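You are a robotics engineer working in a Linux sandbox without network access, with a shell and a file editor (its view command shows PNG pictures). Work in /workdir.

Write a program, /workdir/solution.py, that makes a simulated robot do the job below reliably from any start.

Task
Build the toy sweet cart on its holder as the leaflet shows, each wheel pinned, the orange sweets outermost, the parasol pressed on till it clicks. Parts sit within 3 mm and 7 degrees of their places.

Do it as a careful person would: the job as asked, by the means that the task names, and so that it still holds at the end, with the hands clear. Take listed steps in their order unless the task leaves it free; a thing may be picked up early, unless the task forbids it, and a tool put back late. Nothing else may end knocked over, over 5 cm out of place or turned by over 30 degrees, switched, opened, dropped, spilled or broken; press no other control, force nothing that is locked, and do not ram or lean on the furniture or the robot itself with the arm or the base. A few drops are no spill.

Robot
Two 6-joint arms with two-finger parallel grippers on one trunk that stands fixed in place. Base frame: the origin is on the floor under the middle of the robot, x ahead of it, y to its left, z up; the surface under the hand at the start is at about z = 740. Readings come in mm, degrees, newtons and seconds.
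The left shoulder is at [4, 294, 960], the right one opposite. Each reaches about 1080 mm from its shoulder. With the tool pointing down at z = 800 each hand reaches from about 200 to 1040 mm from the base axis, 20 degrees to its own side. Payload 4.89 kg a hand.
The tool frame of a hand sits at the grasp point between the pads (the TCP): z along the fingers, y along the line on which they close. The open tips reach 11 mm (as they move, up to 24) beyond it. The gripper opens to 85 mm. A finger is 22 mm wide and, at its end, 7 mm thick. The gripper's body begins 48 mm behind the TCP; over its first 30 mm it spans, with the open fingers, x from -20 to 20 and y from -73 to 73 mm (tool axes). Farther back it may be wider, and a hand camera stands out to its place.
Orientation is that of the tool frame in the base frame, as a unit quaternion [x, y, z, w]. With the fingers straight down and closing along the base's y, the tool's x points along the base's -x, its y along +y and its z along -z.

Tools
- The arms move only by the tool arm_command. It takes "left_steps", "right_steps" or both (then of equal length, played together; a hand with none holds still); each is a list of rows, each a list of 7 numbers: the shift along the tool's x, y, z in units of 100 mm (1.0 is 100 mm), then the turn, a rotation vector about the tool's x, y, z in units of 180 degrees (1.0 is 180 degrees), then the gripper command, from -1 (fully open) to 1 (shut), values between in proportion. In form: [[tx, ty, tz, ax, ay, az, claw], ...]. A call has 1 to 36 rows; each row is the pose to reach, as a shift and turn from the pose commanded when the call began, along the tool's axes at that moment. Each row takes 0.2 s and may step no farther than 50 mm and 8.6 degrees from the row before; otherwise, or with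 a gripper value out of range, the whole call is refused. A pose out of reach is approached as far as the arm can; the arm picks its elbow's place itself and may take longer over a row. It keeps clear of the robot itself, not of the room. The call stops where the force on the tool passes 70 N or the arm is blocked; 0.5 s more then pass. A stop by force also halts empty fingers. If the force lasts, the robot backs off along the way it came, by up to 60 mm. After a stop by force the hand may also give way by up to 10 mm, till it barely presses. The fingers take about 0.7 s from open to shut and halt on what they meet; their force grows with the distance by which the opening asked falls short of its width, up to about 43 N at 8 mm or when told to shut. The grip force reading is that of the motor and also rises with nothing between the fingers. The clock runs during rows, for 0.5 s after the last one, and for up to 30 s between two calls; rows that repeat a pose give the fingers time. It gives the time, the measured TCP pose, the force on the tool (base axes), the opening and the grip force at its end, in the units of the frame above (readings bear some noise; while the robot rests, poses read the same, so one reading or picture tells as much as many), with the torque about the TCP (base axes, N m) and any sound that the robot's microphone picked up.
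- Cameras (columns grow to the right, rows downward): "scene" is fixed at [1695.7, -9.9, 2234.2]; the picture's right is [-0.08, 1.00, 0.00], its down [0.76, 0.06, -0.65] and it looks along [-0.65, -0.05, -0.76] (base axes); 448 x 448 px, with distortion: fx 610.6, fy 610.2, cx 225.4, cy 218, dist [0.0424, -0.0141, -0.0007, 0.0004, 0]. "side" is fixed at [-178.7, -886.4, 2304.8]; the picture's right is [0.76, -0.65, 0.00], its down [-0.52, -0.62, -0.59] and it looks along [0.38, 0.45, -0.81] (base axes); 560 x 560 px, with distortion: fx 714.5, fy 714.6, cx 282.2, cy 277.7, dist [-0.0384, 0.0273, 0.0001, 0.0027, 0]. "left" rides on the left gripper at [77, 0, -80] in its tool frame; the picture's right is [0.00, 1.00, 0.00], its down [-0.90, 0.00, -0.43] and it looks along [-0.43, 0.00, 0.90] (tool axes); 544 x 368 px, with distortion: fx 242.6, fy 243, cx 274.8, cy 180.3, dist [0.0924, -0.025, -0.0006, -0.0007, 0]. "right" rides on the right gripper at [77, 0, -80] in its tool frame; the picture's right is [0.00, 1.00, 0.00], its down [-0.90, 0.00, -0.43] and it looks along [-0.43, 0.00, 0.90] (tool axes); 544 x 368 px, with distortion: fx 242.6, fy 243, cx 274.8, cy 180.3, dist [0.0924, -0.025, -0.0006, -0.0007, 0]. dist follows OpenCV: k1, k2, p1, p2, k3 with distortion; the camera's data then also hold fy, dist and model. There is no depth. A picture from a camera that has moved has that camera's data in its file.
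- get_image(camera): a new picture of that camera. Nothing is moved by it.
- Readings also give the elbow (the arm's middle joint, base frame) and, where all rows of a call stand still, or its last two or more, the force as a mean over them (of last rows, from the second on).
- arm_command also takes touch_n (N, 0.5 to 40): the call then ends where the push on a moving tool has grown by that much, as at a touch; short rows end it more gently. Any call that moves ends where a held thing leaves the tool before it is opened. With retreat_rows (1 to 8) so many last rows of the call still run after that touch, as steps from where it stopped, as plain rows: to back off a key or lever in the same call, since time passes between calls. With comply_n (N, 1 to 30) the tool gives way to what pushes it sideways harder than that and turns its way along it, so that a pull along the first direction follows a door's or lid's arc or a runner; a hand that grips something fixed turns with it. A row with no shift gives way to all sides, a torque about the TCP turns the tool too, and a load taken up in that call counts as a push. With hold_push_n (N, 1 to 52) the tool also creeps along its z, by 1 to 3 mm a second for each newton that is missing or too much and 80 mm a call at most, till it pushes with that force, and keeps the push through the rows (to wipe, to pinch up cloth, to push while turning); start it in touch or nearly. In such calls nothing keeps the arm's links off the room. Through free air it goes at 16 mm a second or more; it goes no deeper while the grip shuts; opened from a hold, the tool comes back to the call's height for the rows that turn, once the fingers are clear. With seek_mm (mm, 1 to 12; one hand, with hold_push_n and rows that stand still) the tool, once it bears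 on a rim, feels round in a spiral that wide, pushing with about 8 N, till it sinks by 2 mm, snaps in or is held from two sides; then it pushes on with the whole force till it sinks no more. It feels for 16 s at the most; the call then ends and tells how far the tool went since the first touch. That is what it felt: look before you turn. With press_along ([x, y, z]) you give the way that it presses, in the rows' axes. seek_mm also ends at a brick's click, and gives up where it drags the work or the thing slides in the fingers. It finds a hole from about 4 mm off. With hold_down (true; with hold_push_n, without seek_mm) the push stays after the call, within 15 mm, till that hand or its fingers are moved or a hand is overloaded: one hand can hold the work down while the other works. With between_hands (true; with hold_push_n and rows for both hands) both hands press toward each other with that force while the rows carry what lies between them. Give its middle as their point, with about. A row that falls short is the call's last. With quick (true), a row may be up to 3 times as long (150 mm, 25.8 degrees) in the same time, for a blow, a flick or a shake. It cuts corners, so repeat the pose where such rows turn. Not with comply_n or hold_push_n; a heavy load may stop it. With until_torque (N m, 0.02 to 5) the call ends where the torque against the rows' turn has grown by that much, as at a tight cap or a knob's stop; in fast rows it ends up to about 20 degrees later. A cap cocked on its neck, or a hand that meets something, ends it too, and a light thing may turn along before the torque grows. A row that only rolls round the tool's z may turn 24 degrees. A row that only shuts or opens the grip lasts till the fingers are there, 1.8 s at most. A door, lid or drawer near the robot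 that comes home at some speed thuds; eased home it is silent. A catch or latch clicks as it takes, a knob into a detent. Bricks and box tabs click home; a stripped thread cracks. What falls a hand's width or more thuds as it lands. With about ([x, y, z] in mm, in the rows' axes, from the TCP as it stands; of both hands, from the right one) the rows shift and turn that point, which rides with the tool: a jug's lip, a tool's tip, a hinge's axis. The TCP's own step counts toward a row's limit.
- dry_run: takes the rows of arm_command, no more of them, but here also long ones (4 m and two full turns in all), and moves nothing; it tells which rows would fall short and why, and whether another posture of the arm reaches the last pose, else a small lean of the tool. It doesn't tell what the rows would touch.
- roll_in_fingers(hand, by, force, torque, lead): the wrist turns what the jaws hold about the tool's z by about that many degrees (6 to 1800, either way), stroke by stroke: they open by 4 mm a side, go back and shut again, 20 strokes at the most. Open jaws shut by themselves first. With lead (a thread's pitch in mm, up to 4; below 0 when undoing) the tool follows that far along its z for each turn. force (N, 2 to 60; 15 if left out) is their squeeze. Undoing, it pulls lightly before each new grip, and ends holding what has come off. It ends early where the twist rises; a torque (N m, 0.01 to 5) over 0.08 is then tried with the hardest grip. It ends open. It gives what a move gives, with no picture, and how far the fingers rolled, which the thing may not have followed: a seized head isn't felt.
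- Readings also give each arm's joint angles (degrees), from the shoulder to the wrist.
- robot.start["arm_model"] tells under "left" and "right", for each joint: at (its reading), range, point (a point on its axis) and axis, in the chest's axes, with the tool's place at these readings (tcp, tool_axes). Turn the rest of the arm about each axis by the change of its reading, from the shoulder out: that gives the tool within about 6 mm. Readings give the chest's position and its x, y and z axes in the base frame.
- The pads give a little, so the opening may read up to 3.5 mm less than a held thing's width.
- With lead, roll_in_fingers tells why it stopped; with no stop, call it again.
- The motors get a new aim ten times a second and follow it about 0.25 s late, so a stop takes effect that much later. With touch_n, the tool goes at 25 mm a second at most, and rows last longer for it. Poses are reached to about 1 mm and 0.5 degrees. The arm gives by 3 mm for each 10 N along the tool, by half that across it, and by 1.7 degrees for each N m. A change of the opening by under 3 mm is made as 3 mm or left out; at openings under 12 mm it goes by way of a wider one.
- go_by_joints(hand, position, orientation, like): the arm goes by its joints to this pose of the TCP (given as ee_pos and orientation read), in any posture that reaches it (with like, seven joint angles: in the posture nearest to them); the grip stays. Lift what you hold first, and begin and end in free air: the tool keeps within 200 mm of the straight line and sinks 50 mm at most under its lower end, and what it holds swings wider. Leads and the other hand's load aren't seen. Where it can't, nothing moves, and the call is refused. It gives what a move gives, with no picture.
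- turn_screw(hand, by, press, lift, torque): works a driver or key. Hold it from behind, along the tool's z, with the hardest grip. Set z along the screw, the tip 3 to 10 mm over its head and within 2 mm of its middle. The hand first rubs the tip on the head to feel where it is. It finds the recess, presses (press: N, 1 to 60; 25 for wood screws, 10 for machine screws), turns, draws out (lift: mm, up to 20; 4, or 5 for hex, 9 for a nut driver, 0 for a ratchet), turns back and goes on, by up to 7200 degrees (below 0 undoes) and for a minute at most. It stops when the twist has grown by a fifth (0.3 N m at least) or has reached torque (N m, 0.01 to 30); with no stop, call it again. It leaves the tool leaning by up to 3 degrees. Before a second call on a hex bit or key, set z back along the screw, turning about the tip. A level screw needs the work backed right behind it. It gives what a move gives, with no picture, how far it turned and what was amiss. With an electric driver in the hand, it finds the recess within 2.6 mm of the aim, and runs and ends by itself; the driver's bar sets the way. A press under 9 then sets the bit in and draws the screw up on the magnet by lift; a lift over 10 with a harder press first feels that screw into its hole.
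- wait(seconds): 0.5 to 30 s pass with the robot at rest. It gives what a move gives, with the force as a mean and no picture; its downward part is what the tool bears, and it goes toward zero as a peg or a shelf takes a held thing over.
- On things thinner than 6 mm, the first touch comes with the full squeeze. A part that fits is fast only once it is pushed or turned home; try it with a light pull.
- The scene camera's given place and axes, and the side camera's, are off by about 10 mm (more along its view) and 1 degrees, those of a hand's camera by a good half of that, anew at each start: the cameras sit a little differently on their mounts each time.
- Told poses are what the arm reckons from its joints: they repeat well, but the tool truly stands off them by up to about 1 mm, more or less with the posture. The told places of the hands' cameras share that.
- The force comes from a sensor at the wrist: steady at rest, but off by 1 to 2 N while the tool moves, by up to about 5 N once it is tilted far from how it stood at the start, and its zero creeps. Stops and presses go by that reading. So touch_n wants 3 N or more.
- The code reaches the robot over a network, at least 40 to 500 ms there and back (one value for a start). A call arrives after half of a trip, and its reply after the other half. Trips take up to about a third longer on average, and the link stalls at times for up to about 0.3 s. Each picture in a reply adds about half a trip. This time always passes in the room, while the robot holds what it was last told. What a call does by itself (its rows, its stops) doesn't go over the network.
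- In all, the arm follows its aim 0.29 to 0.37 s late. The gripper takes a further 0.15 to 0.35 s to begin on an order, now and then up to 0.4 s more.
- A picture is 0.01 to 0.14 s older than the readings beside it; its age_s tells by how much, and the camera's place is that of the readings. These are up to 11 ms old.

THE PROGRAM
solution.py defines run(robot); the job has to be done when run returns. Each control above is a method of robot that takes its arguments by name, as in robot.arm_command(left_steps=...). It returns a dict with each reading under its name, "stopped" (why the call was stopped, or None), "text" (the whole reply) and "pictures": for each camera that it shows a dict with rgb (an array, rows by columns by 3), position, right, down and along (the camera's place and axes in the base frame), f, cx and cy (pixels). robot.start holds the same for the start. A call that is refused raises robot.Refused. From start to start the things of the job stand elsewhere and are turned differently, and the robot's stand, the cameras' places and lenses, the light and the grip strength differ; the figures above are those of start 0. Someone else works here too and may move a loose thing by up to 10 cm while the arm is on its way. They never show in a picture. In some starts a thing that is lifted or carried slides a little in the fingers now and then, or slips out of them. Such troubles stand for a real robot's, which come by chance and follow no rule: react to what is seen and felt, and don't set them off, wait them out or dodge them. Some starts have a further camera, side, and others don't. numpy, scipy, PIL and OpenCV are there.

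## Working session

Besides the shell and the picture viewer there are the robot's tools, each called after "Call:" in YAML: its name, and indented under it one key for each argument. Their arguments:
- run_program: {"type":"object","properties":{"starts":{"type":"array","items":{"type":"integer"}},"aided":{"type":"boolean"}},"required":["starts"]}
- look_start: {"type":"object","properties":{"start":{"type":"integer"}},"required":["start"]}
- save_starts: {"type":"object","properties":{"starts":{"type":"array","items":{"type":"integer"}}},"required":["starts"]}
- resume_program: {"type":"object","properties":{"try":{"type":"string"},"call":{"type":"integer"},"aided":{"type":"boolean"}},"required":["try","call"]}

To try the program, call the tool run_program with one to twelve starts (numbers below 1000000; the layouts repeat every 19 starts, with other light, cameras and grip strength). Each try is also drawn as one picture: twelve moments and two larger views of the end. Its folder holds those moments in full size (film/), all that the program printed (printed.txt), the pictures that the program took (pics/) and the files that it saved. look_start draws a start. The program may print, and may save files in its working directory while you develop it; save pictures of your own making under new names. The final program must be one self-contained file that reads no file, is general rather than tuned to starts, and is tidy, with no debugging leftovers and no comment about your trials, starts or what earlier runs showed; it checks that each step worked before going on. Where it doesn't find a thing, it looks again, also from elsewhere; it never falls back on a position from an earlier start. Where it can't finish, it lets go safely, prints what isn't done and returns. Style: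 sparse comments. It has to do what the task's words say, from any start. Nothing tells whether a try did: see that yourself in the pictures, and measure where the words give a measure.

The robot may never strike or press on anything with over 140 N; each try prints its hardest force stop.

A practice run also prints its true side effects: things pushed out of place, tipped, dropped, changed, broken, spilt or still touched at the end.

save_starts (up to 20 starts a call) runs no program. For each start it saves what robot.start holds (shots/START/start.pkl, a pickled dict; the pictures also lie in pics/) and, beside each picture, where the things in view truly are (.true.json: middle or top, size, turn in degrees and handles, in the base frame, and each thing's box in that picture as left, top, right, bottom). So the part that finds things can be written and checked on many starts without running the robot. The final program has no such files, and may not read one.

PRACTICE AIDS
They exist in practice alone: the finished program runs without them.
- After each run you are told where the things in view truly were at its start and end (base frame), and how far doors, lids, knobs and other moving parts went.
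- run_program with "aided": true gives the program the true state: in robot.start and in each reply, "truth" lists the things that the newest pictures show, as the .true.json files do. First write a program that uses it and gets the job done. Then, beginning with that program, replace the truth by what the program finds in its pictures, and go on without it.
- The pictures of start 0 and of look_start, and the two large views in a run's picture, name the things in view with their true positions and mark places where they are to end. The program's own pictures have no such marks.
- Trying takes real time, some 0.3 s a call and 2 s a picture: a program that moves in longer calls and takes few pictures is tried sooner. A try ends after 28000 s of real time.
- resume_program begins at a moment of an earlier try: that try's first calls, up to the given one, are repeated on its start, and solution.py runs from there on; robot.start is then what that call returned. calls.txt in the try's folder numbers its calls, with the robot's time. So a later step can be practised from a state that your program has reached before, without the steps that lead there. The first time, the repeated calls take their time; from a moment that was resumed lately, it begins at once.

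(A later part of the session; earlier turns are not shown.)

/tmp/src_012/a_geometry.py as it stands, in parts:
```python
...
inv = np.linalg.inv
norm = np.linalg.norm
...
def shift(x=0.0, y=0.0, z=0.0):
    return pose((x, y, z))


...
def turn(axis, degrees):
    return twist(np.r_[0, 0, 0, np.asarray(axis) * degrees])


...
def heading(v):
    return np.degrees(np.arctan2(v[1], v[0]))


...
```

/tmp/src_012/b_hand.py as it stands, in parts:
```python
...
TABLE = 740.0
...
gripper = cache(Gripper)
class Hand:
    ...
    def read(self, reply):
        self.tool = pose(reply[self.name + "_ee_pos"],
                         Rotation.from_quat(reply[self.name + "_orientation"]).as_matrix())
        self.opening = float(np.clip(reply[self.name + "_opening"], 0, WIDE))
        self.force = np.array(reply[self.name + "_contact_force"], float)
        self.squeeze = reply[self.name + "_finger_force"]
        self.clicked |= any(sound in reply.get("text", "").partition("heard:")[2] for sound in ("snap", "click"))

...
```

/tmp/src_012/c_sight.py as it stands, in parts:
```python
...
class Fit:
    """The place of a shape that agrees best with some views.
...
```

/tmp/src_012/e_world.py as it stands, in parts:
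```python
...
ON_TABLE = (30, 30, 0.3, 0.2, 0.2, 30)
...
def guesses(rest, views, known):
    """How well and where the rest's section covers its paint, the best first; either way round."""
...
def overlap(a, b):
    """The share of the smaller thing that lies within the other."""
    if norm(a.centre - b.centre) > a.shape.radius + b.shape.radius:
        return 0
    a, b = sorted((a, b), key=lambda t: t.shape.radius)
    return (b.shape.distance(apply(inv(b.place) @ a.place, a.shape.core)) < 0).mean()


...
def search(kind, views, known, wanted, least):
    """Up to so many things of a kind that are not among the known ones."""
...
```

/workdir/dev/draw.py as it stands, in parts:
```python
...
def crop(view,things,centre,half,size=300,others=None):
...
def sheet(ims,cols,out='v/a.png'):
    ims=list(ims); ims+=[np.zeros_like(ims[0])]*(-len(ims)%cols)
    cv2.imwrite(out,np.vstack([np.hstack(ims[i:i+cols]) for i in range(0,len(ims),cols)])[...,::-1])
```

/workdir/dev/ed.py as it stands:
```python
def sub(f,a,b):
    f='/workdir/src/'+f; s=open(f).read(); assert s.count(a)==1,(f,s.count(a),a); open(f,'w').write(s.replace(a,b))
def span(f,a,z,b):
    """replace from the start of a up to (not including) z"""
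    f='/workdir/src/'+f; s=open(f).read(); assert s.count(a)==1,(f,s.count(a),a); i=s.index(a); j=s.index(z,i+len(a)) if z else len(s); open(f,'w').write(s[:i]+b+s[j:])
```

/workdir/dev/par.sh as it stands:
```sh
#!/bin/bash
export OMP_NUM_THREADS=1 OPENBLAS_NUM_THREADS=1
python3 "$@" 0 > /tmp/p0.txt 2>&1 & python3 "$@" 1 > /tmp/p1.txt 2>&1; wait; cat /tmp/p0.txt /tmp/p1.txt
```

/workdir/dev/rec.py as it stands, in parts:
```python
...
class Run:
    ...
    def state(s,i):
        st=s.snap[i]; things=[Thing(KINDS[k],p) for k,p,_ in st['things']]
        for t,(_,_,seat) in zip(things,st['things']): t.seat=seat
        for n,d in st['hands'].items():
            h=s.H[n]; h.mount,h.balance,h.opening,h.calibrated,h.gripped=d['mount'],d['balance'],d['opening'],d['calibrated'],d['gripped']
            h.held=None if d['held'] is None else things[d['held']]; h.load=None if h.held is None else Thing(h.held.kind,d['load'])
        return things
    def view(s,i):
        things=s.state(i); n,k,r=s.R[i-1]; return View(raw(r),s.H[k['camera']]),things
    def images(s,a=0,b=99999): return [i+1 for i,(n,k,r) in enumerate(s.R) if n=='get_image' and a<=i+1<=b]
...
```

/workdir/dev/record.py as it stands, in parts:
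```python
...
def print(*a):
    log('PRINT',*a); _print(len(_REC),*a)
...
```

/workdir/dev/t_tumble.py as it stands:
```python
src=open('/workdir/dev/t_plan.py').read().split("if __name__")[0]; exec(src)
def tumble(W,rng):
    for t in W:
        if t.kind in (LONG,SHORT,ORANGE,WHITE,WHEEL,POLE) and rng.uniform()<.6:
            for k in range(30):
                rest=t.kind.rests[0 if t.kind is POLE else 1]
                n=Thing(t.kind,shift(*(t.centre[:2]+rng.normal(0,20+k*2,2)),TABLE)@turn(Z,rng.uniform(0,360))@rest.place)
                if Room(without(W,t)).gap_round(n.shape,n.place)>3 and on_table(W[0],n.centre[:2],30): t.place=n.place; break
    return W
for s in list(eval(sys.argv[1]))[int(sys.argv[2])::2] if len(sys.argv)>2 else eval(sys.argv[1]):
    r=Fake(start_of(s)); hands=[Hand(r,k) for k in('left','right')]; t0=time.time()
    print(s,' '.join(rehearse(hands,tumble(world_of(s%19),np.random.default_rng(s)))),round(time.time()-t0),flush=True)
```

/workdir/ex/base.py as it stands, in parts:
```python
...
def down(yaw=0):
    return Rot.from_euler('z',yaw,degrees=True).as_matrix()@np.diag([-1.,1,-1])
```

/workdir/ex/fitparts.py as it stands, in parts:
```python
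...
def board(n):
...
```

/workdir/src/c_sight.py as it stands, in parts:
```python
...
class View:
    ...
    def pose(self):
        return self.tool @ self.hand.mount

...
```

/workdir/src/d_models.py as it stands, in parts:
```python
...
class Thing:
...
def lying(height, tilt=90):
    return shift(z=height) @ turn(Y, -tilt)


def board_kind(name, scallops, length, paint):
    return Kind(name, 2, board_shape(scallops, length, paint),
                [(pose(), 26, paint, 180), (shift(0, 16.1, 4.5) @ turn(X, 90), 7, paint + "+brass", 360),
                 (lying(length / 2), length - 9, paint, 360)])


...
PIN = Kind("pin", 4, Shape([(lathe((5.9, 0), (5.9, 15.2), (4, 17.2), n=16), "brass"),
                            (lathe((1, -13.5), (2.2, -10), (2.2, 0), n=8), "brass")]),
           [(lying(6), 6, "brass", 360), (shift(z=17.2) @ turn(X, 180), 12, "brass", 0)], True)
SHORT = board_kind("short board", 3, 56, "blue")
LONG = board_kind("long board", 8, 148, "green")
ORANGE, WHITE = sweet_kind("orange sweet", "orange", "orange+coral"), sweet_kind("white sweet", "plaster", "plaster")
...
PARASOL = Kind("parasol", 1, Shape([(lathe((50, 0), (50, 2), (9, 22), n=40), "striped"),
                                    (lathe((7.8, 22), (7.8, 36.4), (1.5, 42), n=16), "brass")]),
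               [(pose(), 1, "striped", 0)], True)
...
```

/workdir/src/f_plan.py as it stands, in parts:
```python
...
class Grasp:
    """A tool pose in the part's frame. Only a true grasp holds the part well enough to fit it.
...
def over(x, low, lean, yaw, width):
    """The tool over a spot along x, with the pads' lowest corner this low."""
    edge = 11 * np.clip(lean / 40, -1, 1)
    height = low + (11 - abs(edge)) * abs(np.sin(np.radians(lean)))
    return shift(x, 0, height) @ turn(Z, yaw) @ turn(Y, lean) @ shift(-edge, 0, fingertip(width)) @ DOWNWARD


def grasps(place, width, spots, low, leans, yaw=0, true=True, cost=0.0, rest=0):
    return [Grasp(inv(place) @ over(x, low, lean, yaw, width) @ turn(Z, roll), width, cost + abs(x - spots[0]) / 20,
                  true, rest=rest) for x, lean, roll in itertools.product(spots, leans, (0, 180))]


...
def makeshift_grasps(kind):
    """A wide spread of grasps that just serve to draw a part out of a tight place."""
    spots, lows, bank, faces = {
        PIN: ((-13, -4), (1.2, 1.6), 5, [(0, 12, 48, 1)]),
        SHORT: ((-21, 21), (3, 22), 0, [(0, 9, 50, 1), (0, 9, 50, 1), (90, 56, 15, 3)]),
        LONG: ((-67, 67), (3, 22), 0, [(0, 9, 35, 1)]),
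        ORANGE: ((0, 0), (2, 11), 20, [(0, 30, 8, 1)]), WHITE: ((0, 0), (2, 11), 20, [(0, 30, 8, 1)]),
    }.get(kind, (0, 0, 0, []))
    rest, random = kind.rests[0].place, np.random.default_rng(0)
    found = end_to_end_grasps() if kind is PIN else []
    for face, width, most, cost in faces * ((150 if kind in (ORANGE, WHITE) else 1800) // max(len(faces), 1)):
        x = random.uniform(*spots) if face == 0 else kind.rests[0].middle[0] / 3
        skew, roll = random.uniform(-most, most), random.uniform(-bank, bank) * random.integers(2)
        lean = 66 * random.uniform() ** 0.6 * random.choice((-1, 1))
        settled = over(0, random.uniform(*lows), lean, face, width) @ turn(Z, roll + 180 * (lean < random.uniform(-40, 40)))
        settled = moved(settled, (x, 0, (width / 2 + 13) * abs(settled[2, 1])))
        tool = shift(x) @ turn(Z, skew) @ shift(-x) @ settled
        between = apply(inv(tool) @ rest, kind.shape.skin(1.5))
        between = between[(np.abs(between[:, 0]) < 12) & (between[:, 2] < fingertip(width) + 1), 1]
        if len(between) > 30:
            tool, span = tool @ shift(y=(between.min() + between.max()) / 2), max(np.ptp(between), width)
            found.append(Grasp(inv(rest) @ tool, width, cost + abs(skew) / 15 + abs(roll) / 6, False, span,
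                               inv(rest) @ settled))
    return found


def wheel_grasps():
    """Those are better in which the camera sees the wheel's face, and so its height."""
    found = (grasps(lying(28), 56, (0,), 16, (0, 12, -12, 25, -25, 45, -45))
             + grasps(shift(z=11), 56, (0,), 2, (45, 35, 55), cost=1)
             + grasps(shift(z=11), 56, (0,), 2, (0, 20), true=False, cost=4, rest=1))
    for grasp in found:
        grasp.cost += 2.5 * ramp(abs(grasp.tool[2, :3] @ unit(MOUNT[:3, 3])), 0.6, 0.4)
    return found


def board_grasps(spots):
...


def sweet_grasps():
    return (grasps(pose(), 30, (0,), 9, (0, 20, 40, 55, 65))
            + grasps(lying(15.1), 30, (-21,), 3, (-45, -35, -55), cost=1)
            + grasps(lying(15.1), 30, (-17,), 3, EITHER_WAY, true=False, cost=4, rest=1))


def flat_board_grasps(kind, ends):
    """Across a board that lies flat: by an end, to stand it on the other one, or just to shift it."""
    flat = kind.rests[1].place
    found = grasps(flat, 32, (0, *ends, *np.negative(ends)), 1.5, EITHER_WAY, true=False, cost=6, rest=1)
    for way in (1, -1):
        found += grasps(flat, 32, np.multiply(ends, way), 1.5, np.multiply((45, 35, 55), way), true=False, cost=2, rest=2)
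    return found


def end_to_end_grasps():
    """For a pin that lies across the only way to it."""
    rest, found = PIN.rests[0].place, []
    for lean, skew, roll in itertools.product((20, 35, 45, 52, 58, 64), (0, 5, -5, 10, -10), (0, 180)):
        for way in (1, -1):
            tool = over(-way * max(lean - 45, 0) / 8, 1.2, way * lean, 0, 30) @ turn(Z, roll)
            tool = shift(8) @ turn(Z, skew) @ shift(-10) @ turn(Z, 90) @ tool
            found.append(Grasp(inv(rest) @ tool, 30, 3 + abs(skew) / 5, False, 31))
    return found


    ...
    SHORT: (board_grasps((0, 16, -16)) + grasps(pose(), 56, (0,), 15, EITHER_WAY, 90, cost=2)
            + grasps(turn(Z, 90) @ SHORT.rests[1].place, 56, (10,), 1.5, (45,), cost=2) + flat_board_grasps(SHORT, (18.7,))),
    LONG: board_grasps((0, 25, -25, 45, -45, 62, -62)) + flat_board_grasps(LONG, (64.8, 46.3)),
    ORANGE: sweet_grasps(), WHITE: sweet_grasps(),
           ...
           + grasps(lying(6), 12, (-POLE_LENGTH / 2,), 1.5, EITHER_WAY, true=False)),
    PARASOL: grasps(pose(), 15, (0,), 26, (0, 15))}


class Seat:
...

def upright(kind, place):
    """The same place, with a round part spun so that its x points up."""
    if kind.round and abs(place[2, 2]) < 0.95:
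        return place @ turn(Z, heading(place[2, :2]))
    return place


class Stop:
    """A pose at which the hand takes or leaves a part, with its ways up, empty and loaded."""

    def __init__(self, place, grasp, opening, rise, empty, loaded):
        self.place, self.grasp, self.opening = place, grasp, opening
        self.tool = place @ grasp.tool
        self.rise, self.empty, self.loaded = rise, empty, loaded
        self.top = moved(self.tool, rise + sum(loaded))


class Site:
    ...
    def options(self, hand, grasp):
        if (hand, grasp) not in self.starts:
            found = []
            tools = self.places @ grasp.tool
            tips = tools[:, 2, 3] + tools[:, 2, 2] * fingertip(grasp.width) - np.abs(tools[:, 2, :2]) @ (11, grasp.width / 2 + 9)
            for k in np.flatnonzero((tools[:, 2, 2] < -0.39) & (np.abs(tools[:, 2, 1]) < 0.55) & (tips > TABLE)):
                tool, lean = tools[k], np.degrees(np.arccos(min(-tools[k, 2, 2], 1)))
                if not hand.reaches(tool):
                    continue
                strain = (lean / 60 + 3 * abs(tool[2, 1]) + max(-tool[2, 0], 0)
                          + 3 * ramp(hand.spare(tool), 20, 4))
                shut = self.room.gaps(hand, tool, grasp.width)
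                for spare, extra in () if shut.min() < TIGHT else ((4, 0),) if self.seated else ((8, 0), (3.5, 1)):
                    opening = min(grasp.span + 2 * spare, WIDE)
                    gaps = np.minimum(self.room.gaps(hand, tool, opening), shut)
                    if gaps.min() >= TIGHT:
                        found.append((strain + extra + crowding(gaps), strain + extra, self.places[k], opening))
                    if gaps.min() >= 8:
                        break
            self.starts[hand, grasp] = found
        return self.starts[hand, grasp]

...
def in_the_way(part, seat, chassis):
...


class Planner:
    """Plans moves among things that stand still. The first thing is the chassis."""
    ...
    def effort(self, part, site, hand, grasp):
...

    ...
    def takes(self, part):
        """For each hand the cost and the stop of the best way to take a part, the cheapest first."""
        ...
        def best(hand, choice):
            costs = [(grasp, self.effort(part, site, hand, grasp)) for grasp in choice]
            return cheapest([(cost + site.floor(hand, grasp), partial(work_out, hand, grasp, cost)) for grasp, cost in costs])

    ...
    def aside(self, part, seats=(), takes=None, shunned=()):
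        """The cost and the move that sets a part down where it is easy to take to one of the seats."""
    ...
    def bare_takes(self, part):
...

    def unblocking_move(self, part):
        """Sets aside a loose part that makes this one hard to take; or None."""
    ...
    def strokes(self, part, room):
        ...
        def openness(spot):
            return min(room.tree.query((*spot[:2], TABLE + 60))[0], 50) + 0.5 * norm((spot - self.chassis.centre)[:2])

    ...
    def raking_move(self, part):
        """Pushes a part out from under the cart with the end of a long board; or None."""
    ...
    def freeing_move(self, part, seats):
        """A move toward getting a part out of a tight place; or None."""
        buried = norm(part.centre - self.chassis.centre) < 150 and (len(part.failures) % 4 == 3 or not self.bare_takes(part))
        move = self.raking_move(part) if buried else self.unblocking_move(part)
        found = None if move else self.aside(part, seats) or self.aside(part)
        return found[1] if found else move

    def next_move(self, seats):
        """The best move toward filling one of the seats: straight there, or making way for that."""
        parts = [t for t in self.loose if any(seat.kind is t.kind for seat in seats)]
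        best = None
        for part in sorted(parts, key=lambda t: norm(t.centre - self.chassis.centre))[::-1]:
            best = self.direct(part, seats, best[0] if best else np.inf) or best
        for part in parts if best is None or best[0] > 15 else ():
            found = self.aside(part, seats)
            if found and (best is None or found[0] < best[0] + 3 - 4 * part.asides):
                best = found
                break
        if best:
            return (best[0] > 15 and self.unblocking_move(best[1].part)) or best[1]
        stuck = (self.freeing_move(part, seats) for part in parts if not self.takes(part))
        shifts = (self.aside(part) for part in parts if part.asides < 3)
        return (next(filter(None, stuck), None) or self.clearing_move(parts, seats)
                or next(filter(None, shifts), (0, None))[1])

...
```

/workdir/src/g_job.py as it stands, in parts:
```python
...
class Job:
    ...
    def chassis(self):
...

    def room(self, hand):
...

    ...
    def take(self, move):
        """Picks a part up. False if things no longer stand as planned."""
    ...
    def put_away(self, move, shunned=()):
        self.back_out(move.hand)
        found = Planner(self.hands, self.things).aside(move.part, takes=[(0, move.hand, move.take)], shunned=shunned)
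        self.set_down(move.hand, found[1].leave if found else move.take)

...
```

```bash
cd /workdir; export OMP_NUM_THREADS=1 OPENBLAS_NUM_THREADS=1; cat > /tmp/e.py <<'E'
exec(open('dev/ed.py').read())
sub('d_models.py','''[(pose(), 26, paint, 180), (shift(0, 16.1, 4.5) @ turn(X, 90), 7, paint + "+brass", 360),
                 (lying(length / 2), length - 9, paint, 360)])''','''[(pose(), 26, paint, 180), (lying(length / 2), length - 9, paint, 360),
                 (shift(0, 16.1, 4.5) @ turn(X, 90), 7, paint + "+brass", 360)])''')
sub('f_plan.py','''def grasps(place, width, spots, low, leans, yaw=0, true=True, cost=0.0, rest=0):
    return [Grasp(inv(place) @ over(x, low, lean, yaw, width) @ turn(Z, roll), width, cost + abs(x - spots[0]) / 20,
                  true, rest=rest) for x, lean, roll in itertools.product(spots, leans, (0, 180))]
''','''def grasps(place, width, spots, low, leans, yaw=0, true=True, cost=0.0):
    return [Grasp(inv(place) @ over(x, low, lean, yaw, width) @ turn(Z, roll), width, cost + abs(x - spots[0]) / 20, true)
            for x, lean, roll in itertools.product(spots, leans, (0, 180))]


def workable(tools):
    """Which of some tool poses point down enough, and close nearly level."""
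    return (tools[:, 2, 2] < -0.39) & (np.abs(tools[:, 2, 1]) < 0.55)


def upright(kind, place):
    """The same place, with a round part spun so that its x points up."""
    if kind.round and abs(place[2, 2]) < 0.95:
        return place @ turn(Z, heading(place[2, :2]))
    return place


def with_rests(kind, choice):
    """Notes for each grasp the first of the part's rests in which it can set the part down."""
    for grasp in choice:
        corners = gripper(round(grasp.width + 8)).corners.reshape(-1, 3)
        grasp.rest = None
        for k, rest in reversed(list(enumerate(kind.rests))):
            tools = upright(kind, rest.place) @ np.array(kind.turns) @ grasp.tool
            lows = (np.c_[tools[:, 2, 0], -np.abs(tools[:, 2, 1]), tools[:, 2, 2]] @ corners.T).min(1) + tools[:, 2, 3]
            if (workable(tools) & (lows > 0.7)).any():
                grasp.rest = k
    return choice
''')
span('f_plan.py','''def upright(kind, place):
    """The same place, with a round part spun so that its x points up."""
    if kind.round and abs(place[2, 2]) < 0.95:
        return place @ turn(Z, heading(place[2, :2]))
    return place


class Stop''',':','class Stop')
sub('f_plan.py','np.flatnonzero((tools[:, 2, 2] < -0.39) & (np.abs(tools[:, 2, 1]) < 0.55) & (tips > TABLE))','np.flatnonzero(workable(tools) & (tips > TABLE))')
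span('f_plan.py','''    spots, lows, bank, faces = {''','''        skew, roll = random''','''    # rest, yaw, width, range of spots, range of heights, most skew, most bank, cost, number
    sweet = [(0, 0, 30, (0, 0), (2, 11), 8, 20, 1, 150), (1, 0, 30, (-20, -15), (2, 8), 45, 0, 1, 200)]
    families = {
        PIN: [(0, 0, 12, (-13, -4), (1.2, 1.6), 48, 5, 1, 1800)], ORANGE: sweet, WHITE: sweet,
        SHORT: [(0, 0, 9, (-21, 21), (3, 22), 50, 0, 1, 1200), (0, 90, 56, (0, 0), (3, 22), 15, 0, 3, 600),
                (2, 0, 32, (-19, 19), (1.2, 1.6), 30, 0, 1, 300)],
        LONG: [(0, 0, 9, (-67, 67), (3, 22), 35, 0, 1, 1800), (2, 0, 32, (-67, 67), (1.2, 1.6), 25, 0, 1, 400)]}
    found, random = end_to_end_grasps() if kind is PIN else [], np.random.default_rng(0)
    for k, face, width, spots, lows, most, bank, cost in (f[:-1] for f in families.get(kind, ()) for _ in range(f[-1])):
        rest, x = kind.rests[k].place, random.uniform(*spots)
''')
sub('f_plan.py','''                               inv(rest) @ settled))''','''                               inv(rest) @ settled, k))''')
span('f_plan.py','''def flat_board_grasps(kind, ends):''','''def end_to_end_grasps''','''def flat_grasps(board, spots):
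    """Across a board that lies flat; those that lean can stand it on its end."""
    return grasps(board.rests[2].place, 32, spots, 1.5, (45, -45, 35, -35, 55, -55, 0, 20, -20), true=False, cost=1)


''')
sub('f_plan.py','''grasps(turn(Z, 90) @ SHORT.rests[1].place, 56, (10,), 1.5, (45,), cost=2) + flat_board_grasps(SHORT, (18.7,))),
    LONG: board_grasps((0, 25, -25, 45, -45, 62, -62)) + flat_board_grasps(LONG, (64.8, 46.3)),''','''grasps(turn(Z, 90) @ SHORT.rests[2].place, 56, (10,), 1.5, (45,), cost=2) + flat_grasps(SHORT, (0, 18.7, -18.7))),
    LONG: board_grasps((0, 25, -25, 45, -45, 62, -62)) + flat_grasps(LONG, (9.3, -9.3, 27.8, -27.8, 46.3, -46.3, 64.8, -64.8)),''')
sub('f_plan.py','''    PARASOL: grasps(pose(), 15, (0,), 26, (0, 15))}
''','''    PARASOL: grasps(pose(), 15, (0,), 26, (0, 15))}
GRASPS = {kind: with_rests(kind, choice) for kind, choice in GRASPS.items()}
''')
sub('f_plan.py','EITHER_WAY, true=False, cost=4, rest=1))','EITHER_WAY, true=False, cost=1))')
sub('f_plan.py','(0, 20), true=False, cost=4, rest=1))','(0, 20), true=False))')
sub('f_plan.py','''            costs = [(grasp, self.effort(part, site, hand, grasp)) for grasp in choice]''','''            costs = [(grasp, self.effort(part, site, hand, grasp) + 2.5 * grasp.rest) for grasp in choice if grasp.rest is not None]''')
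sub('f_plan.py','''            return min(room.tree.query((*spot[:2], TABLE + 60))[0], 50) + 0.5 * norm((spot - self.chassis.centre)[:2])''','''            low, high = room.tree.query([(*spot[:2], TABLE + height) for height in (60, 170)])[0]
            return min(low, 50) + 0.5 * min(high, 90) + 0.5 * min(norm((spot - self.chassis.centre)[:2]), 190)''')
sub('f_plan.py','''        buried = norm(part.centre - self.chassis.centre) < 150 and (len(part.failures) % 4 == 3 or not self.bare_takes(part))
        move = self.raking_move(part) if buried else self.unblocking_move(part)
''','''        seats = [seat for seat in seats if seat.kind is part.kind]
        buried = not self.bare_takes(part) or (norm(part.centre - self.chassis.centre) < 150 and len(part.failures) % 4 == 3)
        move = self.raking_move(part) if buried else self.unblocking_move(part)
''')
sub('f_plan.py','''        stuck = (self.freeing_move(part, seats) for part in parts if not self.takes(part))
''','''        blockers = [t for t in self.loose if any(in_the_way(t, seat, self.chassis) for seat in seats)]
        stuck = (self.freeing_move(part, seats) for part in blockers + parts if part in blockers or not self.takes(part))
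''')
sub('g_job.py','''        found = Planner(self.hands, self.things).aside(move.part, takes=[(0, move.hand, move.take)], shunned=shunned)
''','''        takes = [(0, move.hand, move.take)] * (move.take.grasp.rest is not None)
        found = Planner(self.hands, self.things).aside(move.part, takes=takes, shunned=shunned)
''')
E
python3 /tmp/e.py; sed -i 's/rest=t.kind.rests\[0 if t.kind is POLE else 1\]/rest=t.kind.rests[-1]/' dev/t_tumble.py; python3 - <<'E'
exec(open('/workdir/dev/env.py').read())
for k,c in GRASPS.items(): print(k.name,''.join('-' if g.rest is None else str(g.rest) for g in c))
E
rm /tmp/fail_*; timeout 560 dev/par.sh dev/t_tumble.py "[6,1,3,4,10,11]"
```

```text
wheel 000000000000000010001111
pin 0000-000000000000--0
short board 00000000000000000000000000000000000000000000000000000--0001111211211112222221122112211-2222222221122112-11222222
long board 000000000000000000000000000000000000000000000000000000000000000000000000000000000000000000000000001111111111112222221111111111112222221111111111112222221111111111112222221111111211112222221111211111112222221122112211-2222222221122112-11222222
orange sweet 000000010100010011110111001-00
white sweet 000000010100010011110111001-00
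pole ------0000-000000000000--0
parasol 0000
6 ^shL:9/0 ^piL:7/43 whR:22/12 whL:10/54 whR:10/45 whL:9/35 piR:7/51 piL:7/37 piR:1/45 ~piR:8/58 piR:7/52 shL:21/0 ~shL:4/35 shL:21/35 orR:16/19 wsR:17/0 wsR:10/19 orR:10/54 ~loL:6/45 loL:32/50 ~loL:9/35 loL:32/50 ~poR:8/0 poR:7/54 paR:32/0 79
3 ^piR:7/40 whL:15/11 whL:14/12 whL:10/44 whR:10/54 piL:8/51 piR:4/37 ~piL:8/25 piR:7/52 ~piL:11/0 piL:7/52 shL:21/0 ~shL:8/54 shL:17/50 wsR:17/0 orR:10/35 ~orL:8/15 orR:10/54 ~wsR:10/0 wsL:10/54 loL:21/0 loL:6/0 ~poR:8/0 poR:7/34 paR:32/15 30
10 ^piR:6/65 ^loL:7/55 RAKE[ 38. -32.   0.] whL:10/55 whR:10/54 whR:7/45 whL:4/34 piR:7/52 piR:8/51 ~piR:9/52 piL:7/52 ~piR:8/0 piL:7/52 shL:21/0 ~shL:8/45 shR:17/50 orL:12/54 wsL:10/35 ~orL:10/45 orL:10/54 ~wsR:7/17 wsR:7/54 loL:21/0 ~loL:9/35 loL:32/50 poR:32/0 paR:32/15 49
1 ^orR:13/24 ^shL:7/45 ^piL:6/54 whR:25/11 whL:25/11 whR:18/12 whR:10/54 piR:7/45 ~piR:5/45 piL:7/52 ~piL:5/59 piR:7/52 ~piR:7/50 piL:7/52 shL:21/0 shL:17/50 orR:16/19 orL:16/19 wsR:16/0 wsL:9/35 loL:21/0 ~loR:9/35 loR:32/50 poR:7/45 paR:32/0 60
4 ^loL:14/0 ^piR:6/52 whR:8/54 whL:10/45 whL:10/44 whR:6/45 piL:8/51 piR:7/45 piR:6/37 ~piR:8/0 piL:7/52 shL:20/0 ~shL:8/45 shL:21/35 orR:10/35 wsR:10/35 ~orL:10/45 orR:10/54 ~wsR:7/28 wsL:10/54 loL:21/19 ~loL:9/34 loL:22/50 poR:32/0 paR:32/0 45
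11 ^wsR:7/63 whL:10/54 whR:10/45 whL:10/54 whR:10/54 piR:7/51 piL:8/51 piL:7/44 ~piL:8/0 piR:7/52 ~shR:8/45 shR:9/50 ~shR:10/1 shR:9/45 wsR:17/0 orR:10/35 wsR:10/54 ~orR:1/29 orL:10/54 loL:21/0 ~loL:8/35 loL:16/50 poR:7/34 paR:32/0 22
```

```bash
cd /workdir; cat dev/t_find2.py; time timeout 570 dev/par.sh dev/t_find2.py "012_*" | cut -c1-250
```

```text
exec(open('/workdir/dev/rec.py').read())
def survey_from(name):
    if isinstance(name,int): H,V,cart=loaded(name); return V,cart,name
    r=Run(name); end=int([l for l in open(f'runs/{name}/log.txt') if ' leaflet [' in l][0].split()[0])
    th=r.state(min(k for k in r.snap if k>end)); V=[]
    for i in r.images(0,end):
        n,k,rep=r.R[i-1]; h=r.H[k['camera']]; h.opening=85; V.append(View(raw(rep),h)); V[-1].i=i
    return V,th[0],int(name.split('start')[1])%19
if __name__=='__main__':
  names=eval(sys.argv[1]) if sys.argv[1][0] in '[r' else sorted(os.path.basename(p) for p in glob.glob('runs/'+sys.argv[1]) if os.path.exists(p+'/snap.pkl'))
  if len(sys.argv)>2: names=list(names)[int(sys.argv[2])::2]
  for name in names:
    V,cart,lay=survey_from(name); W=world_of(lay); known=[cart]; t0=time.time(); line=[]
    for kind in FIXTURES+PARTS:
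        f=search(kind,V,known,kind.count+1,least=.25)
        d=[min(norm(w.centre-th.centre) for w in W if w.kind is kind) for th in f]
        good=[t.score for t,e in zip(f,d) if e<9]; bad=[t.score for t,e in zip(f,d) if e>=9]
        if len(good)<kind.count or min(good)<.75 or max(bad,default=0)>.5: line.append('%s %s | %s'%(kind.name,np.round(good,2),np.round(bad,2)))
        known+=[t for t in f[:kind.count] if t.score>.6]
    print(name,'; '.join(line),round(time.time()-t0),flush=True)
012_start19 bottle [] | [0.8]; white sweet [1.28 1.1 ] | [0.51] 16
012_start25 bottle [0.74] | []; white sweet [1.29 1.24] | [0.53] 18
012_start28 leaflet [] | [1.1]; bottle [] | [0.83]; short board [1.21 1.18] | [0.59]; white sweet [1.33 1.31] | [0.51] 17
012_start31 bottle [] | [0.74] 18
012_start34 bottle [] | [0.84]; white sweet [1.33 1.22] | [0.56] 16
012_start37  16
012_start20 bottle [0.71] | []; short board [1.08 1.06] | [0.64] 16
012_start27 pole [0.95] | [0.51]; white sweet [1.3  1.12] | [0.54] 28
012_start29 bottle [] | [0.79]; short board [1.   0.98] | [0.57] 17
012_start33 bottle [0.75] | [] 20
012_start35 leaflet [] | [1.09]; bottle [] | [0.85]; short board [1.01 0.99] | [0.61] 16
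012_start45 bottle [] | [0.79]; short board [1.03 1.01] | [0.72]; white sweet [1.36 1.33] | [0.6] 14
real	1m58.339s
user	3m43.360s
sys	0m1.563s
```

```bash
cd /workdir; export OMP_NUM_THREADS=1 OPENBLAS_NUM_THREADS=1; cat > /tmp/a.py <<'E'
exec(open('/workdir/dev/rec.py').read())
r=Run('012_start27'); print(r.images(45,118))
V=[r.view(i)[0] for i in r.images(100,111)]
th=r.state(111); print([t.kind.name for t in th])
ims=[]
for vs in (V[-3:],V):
    for t in search(WHITE,vs,th,2,.3): print(len(vs),t.centre,t.place[:3,2],t.score)
true=Thing(WHITE,shift(773,156,TABLE))
print('room',[(o.kind.name,overlap(true,o)) for o in th if overlap(true,o)>0])
f=Fit(WHITE.shape,true.place,V[-3:],ON_TABLE,(4,3,2,1.5),others=th); print(f.score,f.seen,f.place[:3,3])
for g in itertools.islice(guesses(WHITE.rests[0],V[-3:],th),5): print(g[0][0],g[0][1][:3,3])
sheet([crop(v,[true],true.centre,50,330,others=th) for v in V[-3:]],3)
E
python3 /tmp/a.py
```

```text
[46, 48, 50, 52, 54, 59, 62, 64, 67, 69, 71, 74, 76, 79, 81, 83, 86, 88, 90, 93, 95, 97, 100, 102, 104, 106, 108, 111, 113, 115, 118]
['chassis', 'leaflet', 'bottle', 'paint box', 'big rack', 'small rack', 'small rack', 'block', 'parasol', 'pole', 'wheel', 'wheel', 'wheel', 'wheel', 'long board', 'long board', 'short board', 'short board', 'orange sweet', 'orange sweet', 'white sweet', 'pin', 'pin', 'pin']
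3 [771.94 156.38 761.4 ] [ 0. -0.  1.] 0.9969962933742929
6 [771.96 156.3  761.45] [ 0. -0.  1.] 0.9666863148568291
6 [971.88 500.05 755.07] [-0.83 -0.56 -0.  ] 0.5425414280722594
room []
0.7889497306041751 122 [771.93 156.41 740.13]
0.7825727462768555 [772. 144. 740.]
0.7021782994270325 [772. 130. 740.]
0.6683076024055481 [492.  14. 740.]
0.6672420501708984 [ 492. -314.  740.]
0.6659536361694336 [936. 598. 740.]
```

View /workdir/v/a.png

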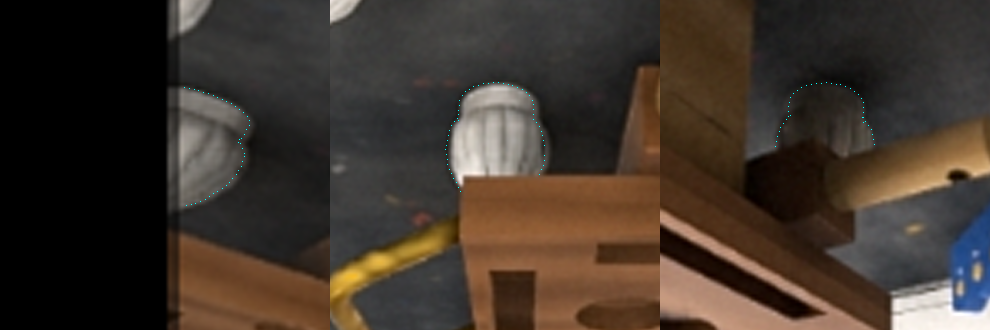

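```bash
cd /workdir; ls; ls src dev; wc -l src/*.py; ls runs | tail -20
```

```text
data
dev
ex
mont.py
pics
runs
shots
solution.py
src
start0
util.py
v
dev:
build.py
dims.py
draw.py
ed.py
env.py
par.sh
rec.py
record.py
replay.py
short.sh
survey0.py
t_cal.py
t_fail.py
t_find.py
t_find2.py
t_load.py
t_plan.py
t_tumble.py

src:
a_geometry.py
b_hand.py
c_sight.py
d_models.py
e_world.py
f_plan.py
g_job.py
   170 src/a_geometry.py
   228 src/b_hand.py
   232 src/c_sight.py
   155 src/d_models.py
   150 src/e_world.py
   583 src/f_plan.py
   555 src/g_job.py
  2073 total
010_start22
010_start23
010_start24
010_start26
010_start30
010_start32
010_start36
011_start14
012_start19
012_start20
012_start25
012_start27
012_start28
012_start29
012_start31
012_start33
012_start34
012_start35
012_start37
012_start45
```

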